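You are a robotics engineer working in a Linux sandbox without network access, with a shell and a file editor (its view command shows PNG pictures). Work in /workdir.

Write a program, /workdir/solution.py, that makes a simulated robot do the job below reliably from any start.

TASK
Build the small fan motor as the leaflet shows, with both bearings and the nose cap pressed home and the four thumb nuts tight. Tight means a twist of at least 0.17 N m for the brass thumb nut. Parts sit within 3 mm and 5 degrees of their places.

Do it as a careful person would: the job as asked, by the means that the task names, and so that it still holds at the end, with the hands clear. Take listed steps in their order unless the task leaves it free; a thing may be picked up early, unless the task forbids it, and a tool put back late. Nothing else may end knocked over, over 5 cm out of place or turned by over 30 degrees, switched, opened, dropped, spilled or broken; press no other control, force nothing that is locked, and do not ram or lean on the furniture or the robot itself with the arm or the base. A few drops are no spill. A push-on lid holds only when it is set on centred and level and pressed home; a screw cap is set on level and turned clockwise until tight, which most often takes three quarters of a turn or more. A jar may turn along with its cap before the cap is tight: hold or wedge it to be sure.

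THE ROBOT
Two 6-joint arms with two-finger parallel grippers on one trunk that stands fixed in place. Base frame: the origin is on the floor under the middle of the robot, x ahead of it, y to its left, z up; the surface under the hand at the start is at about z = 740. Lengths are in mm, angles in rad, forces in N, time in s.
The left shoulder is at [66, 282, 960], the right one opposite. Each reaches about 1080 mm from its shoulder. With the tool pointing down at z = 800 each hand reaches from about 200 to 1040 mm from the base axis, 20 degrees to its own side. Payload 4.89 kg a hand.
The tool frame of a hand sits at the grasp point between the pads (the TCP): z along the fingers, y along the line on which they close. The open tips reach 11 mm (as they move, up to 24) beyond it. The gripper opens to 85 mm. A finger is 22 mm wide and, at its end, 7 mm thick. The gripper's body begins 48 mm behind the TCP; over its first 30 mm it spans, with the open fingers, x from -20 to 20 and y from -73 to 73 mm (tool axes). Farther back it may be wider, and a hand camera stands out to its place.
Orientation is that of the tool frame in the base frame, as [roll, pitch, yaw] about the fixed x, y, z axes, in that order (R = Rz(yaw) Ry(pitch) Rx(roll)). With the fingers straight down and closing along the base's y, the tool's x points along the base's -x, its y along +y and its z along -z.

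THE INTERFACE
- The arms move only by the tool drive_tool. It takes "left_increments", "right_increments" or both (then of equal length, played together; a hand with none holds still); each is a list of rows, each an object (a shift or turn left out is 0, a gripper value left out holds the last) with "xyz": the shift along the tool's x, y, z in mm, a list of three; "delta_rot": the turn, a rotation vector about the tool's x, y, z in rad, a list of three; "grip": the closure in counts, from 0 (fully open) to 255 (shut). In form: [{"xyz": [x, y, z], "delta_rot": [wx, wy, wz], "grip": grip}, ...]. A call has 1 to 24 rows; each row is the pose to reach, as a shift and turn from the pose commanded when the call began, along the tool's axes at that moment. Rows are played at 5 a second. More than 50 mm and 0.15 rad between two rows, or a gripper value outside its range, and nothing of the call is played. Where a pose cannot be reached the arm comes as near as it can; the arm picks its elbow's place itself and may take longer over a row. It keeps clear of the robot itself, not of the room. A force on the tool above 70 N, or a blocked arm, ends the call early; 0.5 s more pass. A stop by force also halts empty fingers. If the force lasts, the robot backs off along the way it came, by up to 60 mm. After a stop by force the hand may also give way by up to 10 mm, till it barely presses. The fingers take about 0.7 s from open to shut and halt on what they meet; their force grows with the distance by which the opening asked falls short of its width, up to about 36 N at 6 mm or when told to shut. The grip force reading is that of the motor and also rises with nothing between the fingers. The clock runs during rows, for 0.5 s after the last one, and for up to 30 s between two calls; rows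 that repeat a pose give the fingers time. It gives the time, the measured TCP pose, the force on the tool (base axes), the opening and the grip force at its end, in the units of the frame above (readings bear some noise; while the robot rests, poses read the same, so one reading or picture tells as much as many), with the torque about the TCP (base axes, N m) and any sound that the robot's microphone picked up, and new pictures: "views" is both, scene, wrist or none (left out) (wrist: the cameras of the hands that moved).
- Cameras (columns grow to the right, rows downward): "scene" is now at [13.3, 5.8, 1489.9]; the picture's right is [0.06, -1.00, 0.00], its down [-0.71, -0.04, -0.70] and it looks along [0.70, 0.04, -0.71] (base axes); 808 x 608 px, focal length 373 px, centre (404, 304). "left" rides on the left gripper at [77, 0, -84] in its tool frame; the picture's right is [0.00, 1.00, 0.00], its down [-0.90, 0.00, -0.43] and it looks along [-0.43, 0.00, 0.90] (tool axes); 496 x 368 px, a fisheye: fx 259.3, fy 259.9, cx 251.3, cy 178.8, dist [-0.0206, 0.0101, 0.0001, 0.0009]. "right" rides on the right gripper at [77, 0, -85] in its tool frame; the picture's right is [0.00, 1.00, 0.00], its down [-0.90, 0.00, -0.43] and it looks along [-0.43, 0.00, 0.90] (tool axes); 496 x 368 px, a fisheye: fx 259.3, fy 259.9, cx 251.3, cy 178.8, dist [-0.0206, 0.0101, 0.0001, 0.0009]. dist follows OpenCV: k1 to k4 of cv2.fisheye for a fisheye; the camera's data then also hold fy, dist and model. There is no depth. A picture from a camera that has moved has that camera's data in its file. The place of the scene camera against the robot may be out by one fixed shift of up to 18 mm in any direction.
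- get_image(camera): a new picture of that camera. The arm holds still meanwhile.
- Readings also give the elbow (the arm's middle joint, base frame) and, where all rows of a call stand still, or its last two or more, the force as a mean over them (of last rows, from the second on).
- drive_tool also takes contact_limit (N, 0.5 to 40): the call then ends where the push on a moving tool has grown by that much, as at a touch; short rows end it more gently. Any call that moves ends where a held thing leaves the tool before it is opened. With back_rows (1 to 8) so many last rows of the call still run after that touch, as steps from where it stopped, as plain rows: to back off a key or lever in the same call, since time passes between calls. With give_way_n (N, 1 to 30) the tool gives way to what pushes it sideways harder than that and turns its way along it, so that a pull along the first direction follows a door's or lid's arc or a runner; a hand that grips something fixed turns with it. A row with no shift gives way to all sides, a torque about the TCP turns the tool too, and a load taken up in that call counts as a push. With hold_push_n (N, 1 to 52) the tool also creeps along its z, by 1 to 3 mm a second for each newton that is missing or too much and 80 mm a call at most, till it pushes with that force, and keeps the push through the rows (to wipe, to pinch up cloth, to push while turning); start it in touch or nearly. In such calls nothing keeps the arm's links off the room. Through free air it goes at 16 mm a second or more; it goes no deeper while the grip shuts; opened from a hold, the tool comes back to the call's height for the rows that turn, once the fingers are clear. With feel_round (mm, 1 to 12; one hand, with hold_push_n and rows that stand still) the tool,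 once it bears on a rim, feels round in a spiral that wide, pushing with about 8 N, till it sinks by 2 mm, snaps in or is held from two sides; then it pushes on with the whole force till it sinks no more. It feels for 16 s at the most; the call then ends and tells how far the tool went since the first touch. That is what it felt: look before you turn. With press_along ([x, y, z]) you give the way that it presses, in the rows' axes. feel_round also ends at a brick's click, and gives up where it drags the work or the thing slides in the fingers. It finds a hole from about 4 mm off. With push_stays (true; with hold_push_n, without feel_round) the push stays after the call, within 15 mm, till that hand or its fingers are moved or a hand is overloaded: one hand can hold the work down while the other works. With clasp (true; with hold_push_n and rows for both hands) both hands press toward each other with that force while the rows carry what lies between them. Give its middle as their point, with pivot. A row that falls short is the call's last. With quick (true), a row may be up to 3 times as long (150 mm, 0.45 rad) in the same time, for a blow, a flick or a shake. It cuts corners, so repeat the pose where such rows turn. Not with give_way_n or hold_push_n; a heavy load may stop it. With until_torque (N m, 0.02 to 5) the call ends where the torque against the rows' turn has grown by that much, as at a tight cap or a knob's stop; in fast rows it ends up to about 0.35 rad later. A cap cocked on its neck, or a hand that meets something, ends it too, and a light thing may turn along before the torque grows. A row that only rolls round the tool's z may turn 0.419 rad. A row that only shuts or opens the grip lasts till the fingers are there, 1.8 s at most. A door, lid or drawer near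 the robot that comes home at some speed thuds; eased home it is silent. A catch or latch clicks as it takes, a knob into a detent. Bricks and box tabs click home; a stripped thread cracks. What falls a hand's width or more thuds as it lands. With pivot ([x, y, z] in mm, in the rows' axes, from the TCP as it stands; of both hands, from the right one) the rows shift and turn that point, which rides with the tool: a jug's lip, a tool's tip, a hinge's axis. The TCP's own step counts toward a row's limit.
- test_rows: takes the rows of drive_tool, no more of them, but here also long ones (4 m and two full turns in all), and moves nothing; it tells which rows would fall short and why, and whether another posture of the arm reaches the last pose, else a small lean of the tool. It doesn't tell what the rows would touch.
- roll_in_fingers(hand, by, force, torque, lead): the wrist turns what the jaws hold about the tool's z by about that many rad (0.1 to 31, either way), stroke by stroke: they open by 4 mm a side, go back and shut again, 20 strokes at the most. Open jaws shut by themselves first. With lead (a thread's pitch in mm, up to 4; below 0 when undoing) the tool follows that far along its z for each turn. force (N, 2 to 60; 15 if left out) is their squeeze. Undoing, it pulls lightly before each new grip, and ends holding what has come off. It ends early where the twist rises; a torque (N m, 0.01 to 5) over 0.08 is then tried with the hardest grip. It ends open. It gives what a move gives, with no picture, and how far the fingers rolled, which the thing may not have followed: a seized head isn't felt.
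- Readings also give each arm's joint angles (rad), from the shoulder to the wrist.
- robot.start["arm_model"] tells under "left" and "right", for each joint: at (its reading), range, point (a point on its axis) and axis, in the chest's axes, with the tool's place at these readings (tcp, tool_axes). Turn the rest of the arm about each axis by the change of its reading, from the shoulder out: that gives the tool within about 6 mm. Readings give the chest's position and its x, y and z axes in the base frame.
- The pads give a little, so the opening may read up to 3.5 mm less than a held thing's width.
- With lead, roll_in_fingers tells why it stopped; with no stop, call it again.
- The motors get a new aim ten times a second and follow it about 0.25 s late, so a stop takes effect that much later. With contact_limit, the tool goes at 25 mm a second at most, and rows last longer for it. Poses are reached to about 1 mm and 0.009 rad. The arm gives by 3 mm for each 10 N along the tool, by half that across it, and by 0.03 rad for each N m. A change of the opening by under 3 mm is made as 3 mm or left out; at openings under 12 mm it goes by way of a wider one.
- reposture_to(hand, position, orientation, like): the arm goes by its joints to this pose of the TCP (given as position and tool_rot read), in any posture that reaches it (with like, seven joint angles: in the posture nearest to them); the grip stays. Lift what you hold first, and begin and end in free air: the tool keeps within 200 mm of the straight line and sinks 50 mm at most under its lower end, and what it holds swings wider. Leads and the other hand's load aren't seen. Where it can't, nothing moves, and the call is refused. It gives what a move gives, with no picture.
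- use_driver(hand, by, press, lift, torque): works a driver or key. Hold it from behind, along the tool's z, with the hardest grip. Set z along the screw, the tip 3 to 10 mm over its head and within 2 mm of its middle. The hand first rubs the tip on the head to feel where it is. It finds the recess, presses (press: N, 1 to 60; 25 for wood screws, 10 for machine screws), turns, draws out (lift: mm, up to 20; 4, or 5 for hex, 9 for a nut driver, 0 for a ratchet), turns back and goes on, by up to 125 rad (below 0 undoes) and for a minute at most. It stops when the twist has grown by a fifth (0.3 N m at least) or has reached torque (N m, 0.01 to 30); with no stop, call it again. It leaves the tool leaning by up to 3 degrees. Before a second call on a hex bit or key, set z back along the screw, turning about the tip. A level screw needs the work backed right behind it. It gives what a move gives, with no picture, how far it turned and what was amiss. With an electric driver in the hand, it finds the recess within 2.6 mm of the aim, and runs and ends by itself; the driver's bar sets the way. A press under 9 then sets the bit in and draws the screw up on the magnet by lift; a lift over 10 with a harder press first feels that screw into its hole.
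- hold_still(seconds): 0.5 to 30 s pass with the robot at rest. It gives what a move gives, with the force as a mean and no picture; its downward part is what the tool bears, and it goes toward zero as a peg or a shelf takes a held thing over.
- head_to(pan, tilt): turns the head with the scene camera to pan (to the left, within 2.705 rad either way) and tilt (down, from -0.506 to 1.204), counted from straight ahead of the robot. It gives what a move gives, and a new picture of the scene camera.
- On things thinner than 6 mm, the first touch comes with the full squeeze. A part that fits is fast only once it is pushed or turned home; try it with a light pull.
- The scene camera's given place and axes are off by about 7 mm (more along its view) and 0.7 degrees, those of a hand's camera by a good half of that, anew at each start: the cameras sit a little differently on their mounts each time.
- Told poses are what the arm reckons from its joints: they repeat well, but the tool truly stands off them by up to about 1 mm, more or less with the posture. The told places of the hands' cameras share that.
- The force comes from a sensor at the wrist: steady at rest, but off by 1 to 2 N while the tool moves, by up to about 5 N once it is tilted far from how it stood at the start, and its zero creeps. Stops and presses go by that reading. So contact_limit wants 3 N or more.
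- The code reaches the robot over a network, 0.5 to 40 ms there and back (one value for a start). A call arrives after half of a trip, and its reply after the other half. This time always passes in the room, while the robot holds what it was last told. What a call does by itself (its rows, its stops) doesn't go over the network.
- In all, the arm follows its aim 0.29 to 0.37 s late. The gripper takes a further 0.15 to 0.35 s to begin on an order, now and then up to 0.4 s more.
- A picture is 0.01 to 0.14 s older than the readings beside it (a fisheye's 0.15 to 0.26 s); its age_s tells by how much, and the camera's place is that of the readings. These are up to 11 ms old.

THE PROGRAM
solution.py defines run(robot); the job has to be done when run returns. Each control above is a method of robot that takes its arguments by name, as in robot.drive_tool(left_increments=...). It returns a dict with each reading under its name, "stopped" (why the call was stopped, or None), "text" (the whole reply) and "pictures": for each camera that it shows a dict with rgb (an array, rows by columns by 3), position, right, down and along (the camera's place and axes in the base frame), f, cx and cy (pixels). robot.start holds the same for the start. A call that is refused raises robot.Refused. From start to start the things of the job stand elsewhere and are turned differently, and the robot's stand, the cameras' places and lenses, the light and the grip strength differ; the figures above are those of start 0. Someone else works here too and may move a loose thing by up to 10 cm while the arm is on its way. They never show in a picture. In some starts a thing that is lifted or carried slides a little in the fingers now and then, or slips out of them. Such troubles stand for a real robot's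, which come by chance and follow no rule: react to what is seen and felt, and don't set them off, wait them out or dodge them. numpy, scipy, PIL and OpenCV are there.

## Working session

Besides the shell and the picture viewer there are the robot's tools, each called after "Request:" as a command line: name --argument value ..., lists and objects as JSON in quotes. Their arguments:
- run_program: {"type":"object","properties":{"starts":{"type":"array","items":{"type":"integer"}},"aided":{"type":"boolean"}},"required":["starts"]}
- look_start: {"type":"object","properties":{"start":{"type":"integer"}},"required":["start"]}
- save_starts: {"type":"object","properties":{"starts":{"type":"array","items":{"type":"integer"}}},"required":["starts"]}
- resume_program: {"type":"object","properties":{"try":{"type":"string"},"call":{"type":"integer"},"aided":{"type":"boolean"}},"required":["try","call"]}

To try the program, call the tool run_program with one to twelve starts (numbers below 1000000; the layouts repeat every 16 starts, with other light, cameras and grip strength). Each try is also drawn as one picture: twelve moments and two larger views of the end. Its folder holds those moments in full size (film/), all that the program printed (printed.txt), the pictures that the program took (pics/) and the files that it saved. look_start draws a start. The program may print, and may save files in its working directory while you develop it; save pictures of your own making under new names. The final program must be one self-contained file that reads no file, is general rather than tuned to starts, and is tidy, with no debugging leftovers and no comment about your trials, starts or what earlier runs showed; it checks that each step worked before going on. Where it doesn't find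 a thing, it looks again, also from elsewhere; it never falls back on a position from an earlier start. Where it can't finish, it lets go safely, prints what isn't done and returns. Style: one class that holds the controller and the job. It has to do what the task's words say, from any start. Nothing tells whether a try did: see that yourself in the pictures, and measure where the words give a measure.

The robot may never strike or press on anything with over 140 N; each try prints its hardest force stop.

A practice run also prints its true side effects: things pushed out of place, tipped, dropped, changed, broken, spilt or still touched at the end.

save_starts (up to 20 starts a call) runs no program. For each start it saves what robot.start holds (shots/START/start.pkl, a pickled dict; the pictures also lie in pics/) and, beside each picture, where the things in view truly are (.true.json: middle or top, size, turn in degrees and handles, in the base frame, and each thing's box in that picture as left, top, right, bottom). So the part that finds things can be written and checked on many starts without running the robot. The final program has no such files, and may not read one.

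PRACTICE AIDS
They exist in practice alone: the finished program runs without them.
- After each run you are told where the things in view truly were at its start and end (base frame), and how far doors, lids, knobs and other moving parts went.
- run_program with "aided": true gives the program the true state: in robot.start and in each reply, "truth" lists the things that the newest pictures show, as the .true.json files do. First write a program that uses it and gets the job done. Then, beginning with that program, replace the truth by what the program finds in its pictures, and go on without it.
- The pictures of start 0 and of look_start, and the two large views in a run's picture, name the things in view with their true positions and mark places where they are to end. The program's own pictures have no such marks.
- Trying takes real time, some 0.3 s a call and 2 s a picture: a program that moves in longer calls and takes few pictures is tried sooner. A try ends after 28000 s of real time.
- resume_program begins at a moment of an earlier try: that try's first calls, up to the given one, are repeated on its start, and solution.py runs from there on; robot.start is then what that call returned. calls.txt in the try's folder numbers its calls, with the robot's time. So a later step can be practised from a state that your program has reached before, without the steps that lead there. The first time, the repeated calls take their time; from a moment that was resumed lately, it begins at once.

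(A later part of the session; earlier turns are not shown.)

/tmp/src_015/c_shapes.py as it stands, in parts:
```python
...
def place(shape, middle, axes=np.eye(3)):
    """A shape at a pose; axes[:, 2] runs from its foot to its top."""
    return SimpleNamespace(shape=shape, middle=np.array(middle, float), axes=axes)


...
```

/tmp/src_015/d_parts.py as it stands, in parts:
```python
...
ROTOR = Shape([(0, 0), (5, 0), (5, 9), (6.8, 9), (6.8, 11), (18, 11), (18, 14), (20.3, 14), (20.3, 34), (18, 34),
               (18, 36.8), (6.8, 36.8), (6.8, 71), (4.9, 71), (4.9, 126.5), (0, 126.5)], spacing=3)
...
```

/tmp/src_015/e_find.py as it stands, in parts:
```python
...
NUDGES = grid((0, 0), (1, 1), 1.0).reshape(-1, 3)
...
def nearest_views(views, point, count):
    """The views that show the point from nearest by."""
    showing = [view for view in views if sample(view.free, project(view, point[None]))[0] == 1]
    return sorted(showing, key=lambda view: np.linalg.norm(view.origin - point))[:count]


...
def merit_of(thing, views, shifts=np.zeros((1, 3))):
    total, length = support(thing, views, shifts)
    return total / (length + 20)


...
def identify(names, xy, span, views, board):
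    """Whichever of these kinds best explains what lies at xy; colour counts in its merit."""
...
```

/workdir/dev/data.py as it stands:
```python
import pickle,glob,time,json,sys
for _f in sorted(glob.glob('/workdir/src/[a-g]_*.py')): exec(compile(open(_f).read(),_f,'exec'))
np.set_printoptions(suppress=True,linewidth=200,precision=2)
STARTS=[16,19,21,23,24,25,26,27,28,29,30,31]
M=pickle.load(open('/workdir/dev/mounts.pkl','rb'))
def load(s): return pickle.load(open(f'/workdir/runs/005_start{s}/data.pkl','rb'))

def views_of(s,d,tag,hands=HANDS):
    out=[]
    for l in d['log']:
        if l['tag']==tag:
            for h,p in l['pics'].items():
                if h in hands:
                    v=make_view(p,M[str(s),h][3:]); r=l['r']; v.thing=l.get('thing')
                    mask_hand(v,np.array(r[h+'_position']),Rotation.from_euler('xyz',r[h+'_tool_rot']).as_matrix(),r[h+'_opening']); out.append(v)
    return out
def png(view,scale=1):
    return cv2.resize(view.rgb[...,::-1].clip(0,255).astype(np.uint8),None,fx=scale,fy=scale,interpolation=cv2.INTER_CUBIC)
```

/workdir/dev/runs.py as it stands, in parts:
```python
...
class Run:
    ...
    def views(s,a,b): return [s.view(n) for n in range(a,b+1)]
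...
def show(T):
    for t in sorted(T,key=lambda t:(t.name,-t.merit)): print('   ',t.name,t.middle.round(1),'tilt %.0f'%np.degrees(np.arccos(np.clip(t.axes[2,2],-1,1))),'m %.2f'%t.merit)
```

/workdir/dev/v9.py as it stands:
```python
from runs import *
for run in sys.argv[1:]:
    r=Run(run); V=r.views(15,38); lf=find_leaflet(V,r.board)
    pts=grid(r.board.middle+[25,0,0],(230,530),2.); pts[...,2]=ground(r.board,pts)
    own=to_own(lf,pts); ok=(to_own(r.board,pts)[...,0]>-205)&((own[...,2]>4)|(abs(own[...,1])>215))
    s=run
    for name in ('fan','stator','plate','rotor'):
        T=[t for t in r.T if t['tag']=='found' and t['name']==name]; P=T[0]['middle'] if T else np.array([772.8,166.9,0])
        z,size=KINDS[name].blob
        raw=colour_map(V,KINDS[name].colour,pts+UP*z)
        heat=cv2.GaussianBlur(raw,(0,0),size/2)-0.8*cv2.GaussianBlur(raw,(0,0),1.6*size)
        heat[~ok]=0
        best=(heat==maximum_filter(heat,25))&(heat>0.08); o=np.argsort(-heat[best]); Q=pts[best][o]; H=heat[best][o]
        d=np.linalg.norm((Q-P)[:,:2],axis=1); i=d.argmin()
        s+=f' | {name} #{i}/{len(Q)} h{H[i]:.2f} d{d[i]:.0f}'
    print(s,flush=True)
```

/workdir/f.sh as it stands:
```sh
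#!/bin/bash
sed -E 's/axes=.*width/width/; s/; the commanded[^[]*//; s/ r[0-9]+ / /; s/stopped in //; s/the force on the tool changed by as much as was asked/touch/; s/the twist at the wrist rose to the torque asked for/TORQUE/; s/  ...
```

```bash
cd /workdir; grep -E "rotor" runs/015_start57/log.txt | head -3 | ./f.sh 150; grep -E "^c(4[5-9]|5[0-9]|6[0-9]) " runs/015_start57/log.txt | grep -v found | ./f.sh 160 | head -24; cd dev; python3 v9.py 015_start57; cat > w6.py <<'E'
from runs import *
r=Run('015_start57'); V=r.views(15,38); P=np.array([652,-30,788.])
near=nearest_views(V,P*[1,1,0]+[0,0,752],4); th=identify(['rotor'],P,14,near,r.board); show([th]); print([v.n for v in near])
tr=place(ROTOR,[652,-30,815.2]); tr.name='rotor'; print([merit_of(tr,[v],NUDGES).max().round(2) for v in near])
E
python3 w6.py
```

```text
c32 v38 t90 LACKING Counter({'rotor': 1})
c45 v62 t147 found rotor [652.2 -30.1 815.3] tilt 0 m 0.60 [true [-0.2  0.1 -0.3] t0]
c204 v108 t690 === STEP 6 rotor
c45 v62 t147 === STEP 0 bearing
c49 v64 t178 examine bearing [831.  384.5 744.5] tilt 0 m 0.82 [true [ 0.   0.5 -0.5] t0] [-0.12  0.34 -0.  ] (0.78 0.74)
c49 v64 t178 plan left True [829.43 390.34 767.16] -1.31 -0.00 48 (15.65 3.33 1.26 0) 5.29
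c50 v65 t190 examine bearing [831.  384.4 744.5] tilt 0 m 0.84 [true [-0.   0.6 -0.5] t0] [ 0.01 -0.14 -0.  ] (0.78 0.75 0.78)
c50 v65 t190 plan left True [829.45 390.2  767.16] -1.31 -0.00 48 (15.55 3.33 1.26 0) 5.30
c52 v65 t200 at part bearing [831.  384.4 744.5] tilt 0 m 0.84 [true [-0.   0.6 -0.5] t0] [ 0.55 -0.2  -0.06]
c53 v65 t202 held name=bearing middle=[-5.76 -0.   22.6 ] width=30 lean=0.00 twist=0.00 29.60 29.30
c54 v65 t204 SETBACK the bearing cannot be brought in as it is held
c54 v65 t204 === STEP 0 bearing
c54 v65 t204 put down [814.84 264.41 752.  ] 0 0.00 0
c54 v65 t204 fly [813. 813. 813. 813. 813. 813. 811.] 20 ([829. 390.] [765. 354.] [790. 279.] [809. 264.] [809. 264.])
c56 v66 t213 carried bearing [814.6 264.4 781.2] [true [-0.6  0.6 -0.2] t0]
c56 v66 t213 hold bearing [-0.17  0.   -0.18] 0.01 0.66
c57 v66 t216 STOP row 13 (left hand): touch[809.5 264.6 778.9] (-0.30 0.30 0.10) 29.60
c57 v66 t216 down bearing [815.3 264.5 756.3] [true [-0.3  0.5 -0.3] t0] [ 0.42  0.19 -0.2 ]
c62 v68 t233 examine bearing [814.8 264.2 757.4] tilt 2 m 0.82 [true [ 0.2  0.8 -1.4] t0] [-0.52 -0.34  0.94] (0.80 0.74)
c62 v68 t233 plan left True [814.79 264.17 780.1 ] -0.00 -0.00 48 (20.00 4.23 1.25 0) 3.21
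c63 v69 t239 examine bearing [815.2 264.2 756.5] tilt 0 m 0.83 [true [-0.2  0.8 -0.5] t0] [ 0.39  0.03 -0.94] (0.79 0.74 0.73)
c63 v69 t239 plan left True [815.18 264.2  779.16] -0.00 -0.00 48 (20.00 4.23 1.25 0) 3.04
c65 v69 t244 at part bearing [815.2 264.2 756.5] tilt 0 m 0.83 [true [-0.2  0.8 -0.5] t0] [-0.58  0.6   0.04]
c66 v69 t247 held name=bearing middle=[-0.48 -0.   22.8 ] width=30 lean=0.00 twist=0.00 29.60 28.90
c67 v69 t248 fly [811. 811. 811. 811. 811. 874. 893. 893. 893.] 17 ([815. 265.] [815. 204.] [809. -20.] [809. -20.])
c69 v70 t257 carried bearing [809.8 -21.  869.8] [true [-0.8  0.  -0.8] t0]
c69 v70 t257 hold bearing [-0.13  0.    0.52] 0.00 0.70
015_start57 | fan #0/1 h0.54 d3 | stator #0/1 h0.24 d1 | plate #0/12 h0.57 d1 | rotor #15/26 h0.50 d5
    rotor [652.3 -30.  815.3] tilt 0 m 0.61
[16, 19, 26, 21]
[np.float64(0.57), np.float64(0.63), np.float64(0.48), np.float64(0.53)]
```

```bash
cd /workdir; ls; wc -l src/*; cat build.py
```

```text
build.py
dev
f.sh
m0.png
m1.png
mont.py
pics
runs
shots
solution.py
src
start0
tr.py
  113 src/a_head.py
   59 src/b_cam.py
  202 src/c_shapes.py
  100 src/d_parts.py
  272 src/e_find.py
  124 src/f_grip.py
  843 src/g_job.py
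 1713 total
import glob,sys
text=''.join(open(f).read() for f in sorted(glob.glob('/workdir/src/[a-z]_*.py')))
if 'final' in sys.argv:
    text=''.join(l for l in text.splitlines(True) if '#DBG' not in l)
else:
    text+=open('/workdir/dev/harness.py').read()
    for f in sys.argv[1:]: text+=open(f).read()
open('/workdir/solution.py','w').write(text); compile(text,'solution.py','exec'); print(len(text.splitlines()),'lines')
```

```bash
cd /workdir; cat src/f_grip.py
```

```text
def endwise(thing, axes):
    return abs(thing.axes[:, 2] @ axes[:, 1]) > 0.8


def hold_on(thing, position, axes):
    """How a part sits between shut fingers: its pose in the tool frame and the width that they hold.

    lean is that of the tool that has the part upright (None if it is held by its ends), twist the part's yaw then.
    """
    part = KINDS[thing.name]
    hold = SimpleNamespace(name=thing.name, middle=(thing.middle - position) @ axes * [1, 0, 1],
                           axes=axes.T @ thing.axes, width=part.shape.height, lean=None, twist=0.0)
    if not endwise(thing, axes):
        hold.width, hold.lean = part.width, lean_of(axes, thing.axes[:, 2])
        if part.two_ended:
            hold.lean = wrap(hold.lean - np.mean(LEAN_RANGE), np.pi) + np.mean(LEAN_RANGE)
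        if thing.name == "fan":
            x, y, _ = tool_axes(0, hold.lean) @ hold.axes[:, 0]
            hold.twist = np.arctan2(y, x)
        hold.axes = tool_axes(0, hold.lean).T @ turn(UP * hold.twist)
    return hold


def carried(hold, position, axes):
    """The held part with the tool at this pose."""
    thing = place(KINDS[hold.name].shape, position + axes @ hold.middle, axes @ hold.axes)
    thing.name = hold.name
    return thing


def resting_lean(hold):
    """The tool's lean at which to set a part down, its quarter turns from upright then, and by how much it tips."""
    if hold.lean is None:
        return 0.0, 1, 0.0
    profile = KINDS[hold.name].shape.bulk.profile
    steady = max(0.6 * np.arctan2(profile[profile[:, 1] == 0, 0].max(), profile[:, 1].max() / 2), 0.1)
    for quarters in (0, 1, -1) + (() if KINDS[hold.name].blob else (2, -2)):
        wanted = hold.lean + quarters * np.pi / 2
        lean = np.clip(wanted, *(LEAN_RANGE if quarters else KINDS[hold.name].leans))
        if abs(lean - wanted) < (0.2 if quarters else steady):
            return lean, abs(quarters), abs(lean - wanted)
    return 0.0, 2, np.inf


def finger_ends(*openings):
    """Points on the last 16 mm of the fingers, in the tool frame."""
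    return np.array([(x, side * (opening / 2 + y), tip_depth(opening) - z) for opening in openings for side in (-1, 1)
                     for x in np.linspace(-11, 11, 7) for y in (0, 7.5) for z in (0, 4, 8, 12, 16)])


def grip_axes(thing):
    """Tool axes that close the fingers square on the part."""
    axis = thing.axes[:, 2]
    leans = (0.0, 0.26, 0.52, -0.26, -0.52) + (() if stands(thing) else (-0.79, -1.05))
    frames, yaws = [np.eye(3)], np.arange(24) * np.pi / 12
    if thing.shape.slab:
        frames, yaws = [thing.axes @ (np.eye(3) if axis[2] > 0 else TOOL_DOWN)], yaws[::6]
    elif abs(axis[2]) < 0.999:
        frames, yaws = turn(np.outer((0, 0.2, -0.2, 0.4, -0.4), axis)), yaws[::12] + np.arctan2(axis[1], axis[0])
    options = [frame @ tool_axes(yaw, lean) for frame in frames for lean in leans for yaw in yaws]
    if abs(axis[2]) < 0.45 and thing.shape.height < 30 and not thing.shape.slab:
        options += [tool_axes(yaw + np.pi / 2, lean) for lean in leans[:5] for yaw in yaws]
    low, high = LEAN_RANGE
    return [axes for axes in options if abs(yaw_of(axes)) < 2.4 and low - 0.03 < lean_of(axes) < high + 0.05]


def grip_place(thing, axes, opening, aside, board):
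    """The tool's position that puts most of the part's waist between the pads, and that length.

    The fingers keep aside of the part's middle as asked, and off the ground both here and where it is set down.
    """
    part = KINDS[thing.name]
    waist = to_base(thing, UP * np.arange(part.waist[0] + 0.25, part.waist[1], 0.5)[:, None])
    if endwise(thing, axes):
        waist = thing.middle + UP * np.arange(-5.25, 2, 0.5)[:, None]
    centre = waist.mean(axis=0)
    hold = hold_on(thing, centre, axes)
    depth = tip_depth(hold.width)
    x, z = np.meshgrid(np.arange(-12, 12.1, 1.5), np.arange(-8, 30, 0.5))
    shifts = np.column_stack([x.ravel(), 0 * x.ravel(), z.ravel() - depth])
    own = (waist - centre) @ axes - shifts[:, None]
    length = 0.5 * ((abs(own[..., 0]) < 10) & (own[..., 2] < depth - 1) & (own[..., 2] > depth - 36)).sum(axis=1)
    positions = centre + shifts @ axes.T
    ends = positions[:, None] + finger_ends(hold.width, opening) @ axes.T
    floor = ground(board, ends, 2.0) + 0.9
    if stands(thing):
        tip = part.tip if axes[2, 2] < -0.999 else part.waist[0]
        floor = np.maximum(floor, thing.middle[2] - thing.shape.height / 2 + tip - 0.25)
    later = tool_axes(0, resting_lean(hold)[0])
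    foot = carried(hold, np.zeros(3), later)
    drop = foot.middle[2] - low_point(foot) + 0.7 - shifts @ later[2] - (finger_ends(hold.width) @ later[2]).min()
    worth = length - 2 * np.maximum(drop, 0) - 0.15 * abs(shifts[:, 0] - aside) - 0.01 * shifts[:, 2]
    worth[(ends[..., 2] < floor).any(axis=1) | (drop > 3)] = 0
    return positions[worth.argmax()], worth.max()


def hand_gap(points, position, axes, opening):
    """The distance from the hand to the nearest of the points, up to 20 mm."""
    boxes = hand_boxes(opening)
    own = (points - position) @ axes
    own = own[((own > boxes[:, 0].min(axis=0) - 20) & (own < boxes[:, 1].max(axis=0) + 20)).all(axis=1)]
    beyond = np.maximum(0, np.maximum(boxes[:, :1] - own, own - boxes[:, 1:]))
    return np.linalg.norm(beyond, axis=2).min(initial=20.0)


def seen_hold(hold, position, axes, view):
    """The held part where the view shows it, for it may have slid or tipped between the pads."""
    moves = np.array(list(itertools.product(range(-6, 7), (-1.4, -0.7, 0, 0.7, 1.4), range(-4, 13))))
    trials = []
    for tip in np.linspace(-0.3, 0.3, 7):
        thing = carried(hold, position, axes)
        thing.axes = turn(axes[:, 1] * tip) @ thing.axes
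        doubts = np.abs(moves) @ [0.025, 0.01, 0.008] + 0.8 * abs(tip)
        merits = merit_of(thing, [view], moves @ axes.T) - doubts
        thing.middle += axes @ moves[merits.argmax()]
        thing.merit, thing.doubt = merits.max(), doubts[merits.argmax()]
        trials.append(thing)
    near, far = carried(hold, position, axes), max(trials, key=lambda thing: thing.merit)
    for thing, reaches in ((near, (4, 3, 2)), (far, (2, 2))):
        fit(thing, [view], block_diag(axes * [0.6, 1, 1], axes[:, 1:2] * 0.025), reaches)
        thing.merit = merit_of(thing, [view])[0]
    return far if far.merit - far.doubt > near.merit + 0.03 else near
```

```bash
cd /workdir; cat src/e_find.py
```

```text
def tones(rgb):
    """Logarithms of brightness, red over green and green over blue."""
    red, green, blue = np.moveaxis(np.log(rgb + 8), -1, 0)
    return np.stack([green, red - green, green - blue], axis=-1)


def likeness(shades, colour):
    low, high = np.float32(COLOURS[colour])
    beyond = np.maximum(0, np.maximum(low - shades, shades - high)) / np.float32([0.3, 0.04, 0.06])
    return np.exp(-(beyond ** 2).sum(axis=-1))


def greenness(rgb):
    rgb = rgb.astype(np.float32) + 4
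    return np.log(rgb[..., 1] / np.maximum(rgb[..., 0], rgb[..., 2]))


def bridged(mask):
    return cv2.morphologyEx(np.uint8(mask), cv2.MORPH_CLOSE, np.ones((5, 5)))


def largest_patch(mask):
    _, labels = cv2.connectedComponents(bridged(mask))
    return mask & (labels == np.bincount(labels[mask], minlength=1).argmax())


def oddness(view):
    """How far each pixel's colour is from that of its surroundings."""
    around = cv2.medianBlur(view.rgb.astype(np.uint8), 45).astype(np.float32)
    return np.linalg.norm((tones(view.rgb) - tones(around)) * np.float32([1, 3, 2]), axis=2)


def gather(views, images, points, slant=0.9):
    """What each view's image shows at the points; NaN where it doesn't see them, or only at a slant."""
    layers = []
    for view, image in zip(views, images):
        pixels = project(view, points)
        layer = sample(image, pixels)
        layer[(sample(view.free, pixels) < 1) | (unit(view.origin - points)[..., 2] < np.cos(slant))] = np.nan
        layers.append(layer)
    return np.array(layers)


def ranked(layers, share):
    """The value that this share of the seeing layers lies under; zero where fewer than two see."""
    count = np.isfinite(layers).sum(axis=0)
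    index = np.maximum(np.ceil(share * count).astype(int) - 1, 0)
    return np.where(count > 1, np.take_along_axis(np.sort(layers, axis=0), index[None], 0)[0], 0).astype(np.float32)


def colour_map(views, colour, points, slant=0.9, offset=0.0):
    images = [likeness(tones(view.rgb) - view.wood, colour) - offset for view in views]
    return ranked(gather(views, images, points, slant), 0.5)


def grid(centre, half, step, z=0.0):
    ticks = [middle + np.arange(-(reach // step), reach // step + 1) * step for middle, reach in zip(centre, half)]
    x, y = np.meshgrid(*ticks, indexing="ij")
    return np.stack([x, y, np.full_like(x, z, dtype=float)], axis=-1)


NUDGES = grid((0, 0), (1, 1), 1.0).reshape(-1, 3)


def covers(thing, points, margin=0.0):
    """Which points lie over or under the thing's slab."""
    return (np.abs(to_own(thing, points)[..., :2]) - margin < thing.shape.slab[:2]).all(axis=-1)


def ground(board, points, margin=0.0):
    """The height under the points: that of the table, the board or one of the slabs that lie on it."""
    level = np.where(covers(board, points, margin), BOARD_Z, TABLE_Z)
    for slab, top in board.slabs:
        level = np.where(covers(slab, points, margin), np.maximum(level, top), level)
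    return level


def stands(thing):
    return thing.axes[2, 2] > 0.999 or (KINDS[thing.name].two_ended and thing.axes[2, 2] < -0.999)


def low_point(thing):
    """How far the thing reaches below its middle."""
    shape, (x, y, z) = thing.shape, thing.axes[2]
    radius, height = shape.profile.T
    depth = (radius * np.hypot(x, y) + (shape.height / 2 - height) * z).max()
    if shape.slab:
        depth = max(depth, shape.slab[0] * (abs(x) + abs(y)) + (shape.height / 2 - shape.slab[3]) * z)
    return depth


def edge_ways(board, xy, margin):
    """Outward directions of the board's edges that pass within the margin of xy."""
    own = to_own(board, np.r_[xy[:2], 0.0])[:2]
    beyond = np.abs(own) - board.shape.slab[:2]
    return [board.axes[:, k] * np.sign(own[k]) for k in (0, 1) if abs(beyond[k]) < margin and beyond[1 - k] < margin]


def attitudes(name, board, xy):
    """The ways in which this kind may rest at xy, as axes and whether it leans on the board's edge."""
    part = KINDS[name]
    spins = np.arange(0, np.pi / 2, 0.1) if part.shape.slab else [0.0]
    found = [(turn(UP * spin), False) for spin in spins]
    for tilt, count in part.rests + [(0.35, 8), (np.pi - 0.35, 8)] * (not part.blob):
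        yaws = np.arange(count // (1 + part.two_ended)) * 2 * np.pi / count
        found += [(turn(UP * yaw) @ turn([0, tilt, 0]), False) for yaw in yaws]
    for way in edge_ways(board, xy, part.shape.reach + 8):
        tilts = [0.2] if part.blob else [0.3, 0.6, 0.9, 2.0] + ([] if part.two_ended else [-1.15, -2.8, -2.4])
        found += [(turn(np.cross(UP, way) * tilt) @ turn(UP * spin), True) for tilt in tilts for spin in spins]
    return found


def nearest_views(views, point, count):
    """The views that show the point from nearest by."""
    showing = [view for view in views if sample(view.free, project(view, point[None]))[0] == 1]
    return sorted(showing, key=lambda view: np.linalg.norm(view.origin - point))[:count]


def settle(thing, views, board):
    """Refines a pose; a thing that turns out to stand or lie straight is set flat on the ground."""
    long = thing.shape.height * np.hypot(*thing.axes[:2, 2]) > 60
    fit(thing, views, np.diag([2, 2, 1.5, 0.1, 0.1, 0.1]), (7, 5) * bool(long) + (3, 2, 2))
    axis = thing.axes[:, 2]
    standing = np.hypot(*axis[:2]) < (0.08 if thing.shape.slab else 0.2)
    lying = abs(axis[2]) < 0.15 and abs(thing.middle[2] - ground(board, thing.middle) - thing.shape.radius) < 3
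    if not (standing or lying):
        return fit(thing, views, np.diag([1, 1, 1, 0.1, 0.1, 0.1]), (2, 2))
    thing.axes = turn(np.cross(axis, unit(axis * ([0, 0, 1] if standing else [1, 1, 0])))) @ thing.axes
    thing.middle[2] = ground(board, thing.middle) + low_point(thing)
    return fit(thing, views, np.diag([2, 2, 0, 0, 0, 0.1]), (2, 2))


def merit_of(thing, views, shifts=np.zeros((1, 3))):
    total, length = support(thing, views, shifts)
    return total / (length + 20)


def match(name, xy, span, views, board):
    """The best pose of this kind with its heart within span of xy, and its merit."""
    shape, heart = KINDS[name].shape, KINDS[name].heart
    shifts = grid((0, 0), (span, span), 1.25).reshape(-1, 3)
    level = ground(board, np.r_[xy[:2], 0.0])
    steps = UP * (ground(board, shifts + np.r_[xy[:2], 0.0]) - level)[:, None]
    trials = []
    for axes, leaning in attitudes(name, board, xy):
        thing = place(shape, [xy[0], xy[1], TABLE_Z if leaning else level], axes)
        thing.middle += np.r_[axes[:2, 2] * (shape.height / 2 - heart), low_point(thing)]
        moves = shifts if leaning else shifts + steps
        merits = merit_of(thing, views, moves)
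        thing.middle += moves[merits.argmax()]
        thing.merit = merits.max()
        trials.append(thing)
    trials = sorted(trials, key=lambda thing: -thing.merit)[:2]
    for thing in trials:
        settle(thing, views, board)
        thing.name, thing.merit = name, merit_of(thing, views)[0]
    return max(trials, key=lambda thing: thing.merit)


def colour_fit(thing, views):
    """How well the thing's colour suits its kind, in the better half of the views, for others may show glare."""
    shape = thing.shape
    rings = [shape.ring(0.72 * shape.radius, z * shape.height)[0] for z in (0.55, 0.7, 0.85)]
    points = to_base(thing, np.vstack(rings))
    shades = np.array([tones(sample(view.rgb, project(view, points))) - view.wood for view in views])
    return np.sort(likeness(np.median(shades, axis=1), KINDS[thing.name].colour))[len(views) // 2:].mean()


def fan_axes(fan, views):
    """The fan's axes, turned so that a blade points along their -y."""
    points = np.vstack([fan.shape.ring(radius, 9)[0] for radius in (40, 46, 52)])
    blue = colour_map(views, "blue", to_base(fan, points))
    blade = np.angle((blue * np.exp(5j * np.arctan2(points[:, 1], points[:, 0]))).sum()) / 5
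    return fan.axes @ turn(UP * wrap(blade + np.pi / 2 - 0.015, 2 * np.pi / 5))


def identify(names, xy, span, views, board):
    """Whichever of these kinds best explains what lies at xy; colour counts in its merit."""
    things = [match(name, xy, span, views, board) for name in names]
    for thing in things:
        if not KINDS[thing.name].blob:
            thing.merit *= 0.2 + 0.8 * colour_fit(thing, views)
        if thing.name == "fan":
            thing.axes = fan_axes(thing, views)
    return max(things, key=lambda thing: thing.merit)


def cloud(things):
    return np.vstack([np.zeros((0, 3))] + [to_base(thing, thing.shape.bulk.skin) for thing in things])


def overlaps(thing, point, level, radius):
    """Whether what the thing has above that level lies in the way of a body of this radius at the point."""
    shape = thing.shape.bulk
    half = max(shape.height - shape.reach, 0) / 2
    along = np.clip((point - thing.middle) @ thing.axes[:, 2], -half, half)
    girth = (np.linalg.norm((point - thing.middle - along * thing.axes[:, 2])[:2]) - 2) / 0.85 - radius
    return girth < shape.reach and (to_base(thing, shape.skin[np.hypot(*shape.skin.T[:2]) > girth])[:, 2] > level).any()


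def detect(kinds, views, board, points, allowed, known):
    """Parts of these kinds that the views show on a 2 mm grid of ground points, clear of known things."""
    def vacant(point, radius=0.0):
        level = ground(board, point) + 1
        return not any(overlaps(thing, point, level, radius) for thing in known + found)

    def collect(names, heat, floor, cells, span, least):
        best = (heat == maximum_filter(heat, cells)) & (heat > floor) & allowed
        places = [point for point in points[best][np.argsort(-heat[best])] if vacant(point)]
        guesses = []
        for point in places[:8 if KINDS[names[0]].blob else 200]:
            near = nearest_views(views, point, 4)
            if len(near) > 1:
                guesses.append(identify(names, point, span, near, board))
        for thing in sorted(guesses, key=lambda thing: -thing.merit):
            perched = not stands(thing) and ground(board, thing.middle, 3) > BOARD_Z
            if thing.merit > least + 0.15 * perched and vacant(thing.middle, min(thing.shape.radius, 9)):
                found.append(thing)

    found, small = [], [name for name in kinds if not KINDS[name].blob]
    for name, part in KINDS.items():
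        if name in kinds and part.blob:
            height, size = part.blob
            heat = colour_map(views, part.colour, points + UP * height)
            heat = cv2.GaussianBlur(heat, (0, 0), size / 2) - 0.8 * cv2.GaussianBlur(heat, (0, 0), 1.6 * size)
            collect([name], heat * allowed, 0.08, 25, 14, 0.36)
    if small:
        heat = ranked(gather(views, [oddness(view) for view in views], points + UP * 8), 0.35)
        heat = cv2.GaussianBlur(heat, (0, 0), 1.8) - cv2.medianBlur(np.uint8(np.clip(100 * heat, 0, 255)), 25) / 100
        collect(small, heat, 0.12, 9, 9, 0.25)
    return found


def green_places(picture):
    """Where the scene camera sees green patches at the base's height, the largest first."""
    green = greenness(cv2.GaussianBlur(picture["rgb"], (0, 0), 1.0)) > 0.05
    _, _, stats, centres = cv2.connectedComponentsWithStats(bridged(green))
    centres = (centres[1:] - [picture["cx"], picture["cy"]])[np.argsort(-stats[1:, cv2.CC_STAT_AREA])] / picture["f"]
    along = centres @ [picture["right"], picture["down"]] + picture["along"]
    places = picture["position"] + along * (BOARD_Z + 10 - picture["position"][2]) / along[:, 2:]
    return [point for point in places if 400 < point[0] < 1100 and abs(point[1]) < 500]


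def guess_base(views, near):
    """The base as the square round the largest green patch near a place, or None."""
    points = grid(near[:2], (170, 170), 2.0, BOARD_Z + 10)
    green = largest_patch(ranked(gather(views, [greenness(view.rgb) for view in views], points), 0.6) > 0)
    if green.sum() < 600:
        return None
    centre, _, angle = cv2.minAreaRect(np.float32(points[green][:, :2]))
    return place(BASE, [*centre, BOARD_Z + 5], turn(UP * wrap(np.radians(angle), np.pi / 2)))


def find_leaflet(views, board):
    """The leaflet that stands behind the board, or None."""
    points = grid(board.middle[:2] + [270, 0], (110, 520), 2.0, TABLE_Z)
    paper = largest_patch(colour_map(views, "grey", points, 1.2) > 0.5)
    if paper.sum() < 300:
        return None
    hull = cv2.approxPolyDP(cv2.convexHull(np.float32(points[paper][:, :2])), 5, True)[:, 0]
    runs = np.roll(hull, -1, axis=0) - hull
    foot = runs[:, 1].argmin()
    axes = turn(UP * np.arctan2(runs[foot, 0], -runs[foot, 1])) @ turn([0, -LEAFLET_SLOPE, 0])
    leaflet = place(LEAFLET, np.r_[hull[foot] + runs[foot] / 2, TABLE_Z] + axes[:, 0] * LEAFLET.slab[0], axes)
    fit(leaflet, views, np.diag([10, 0, 0, 0, 0, 0.05]), (12, 6, 3))
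    margin = to_base(leaflet, grid((5 - LEAFLET.slab[0], 0), (0, 500), 2.0)[0])
    white = np.convolve(colour_map(views, "grey", margin, 1.3, 0.5), np.ones(int(LEAFLET.slab[1])), "same")
    leaflet.middle += leaflet.axes[:, 1] * (2 * white.argmax() - 500)
    fit(leaflet, views, np.diag([5, 5, 0, 0, 0.01, 0.02]), (6, 3, 2))
    return leaflet
```

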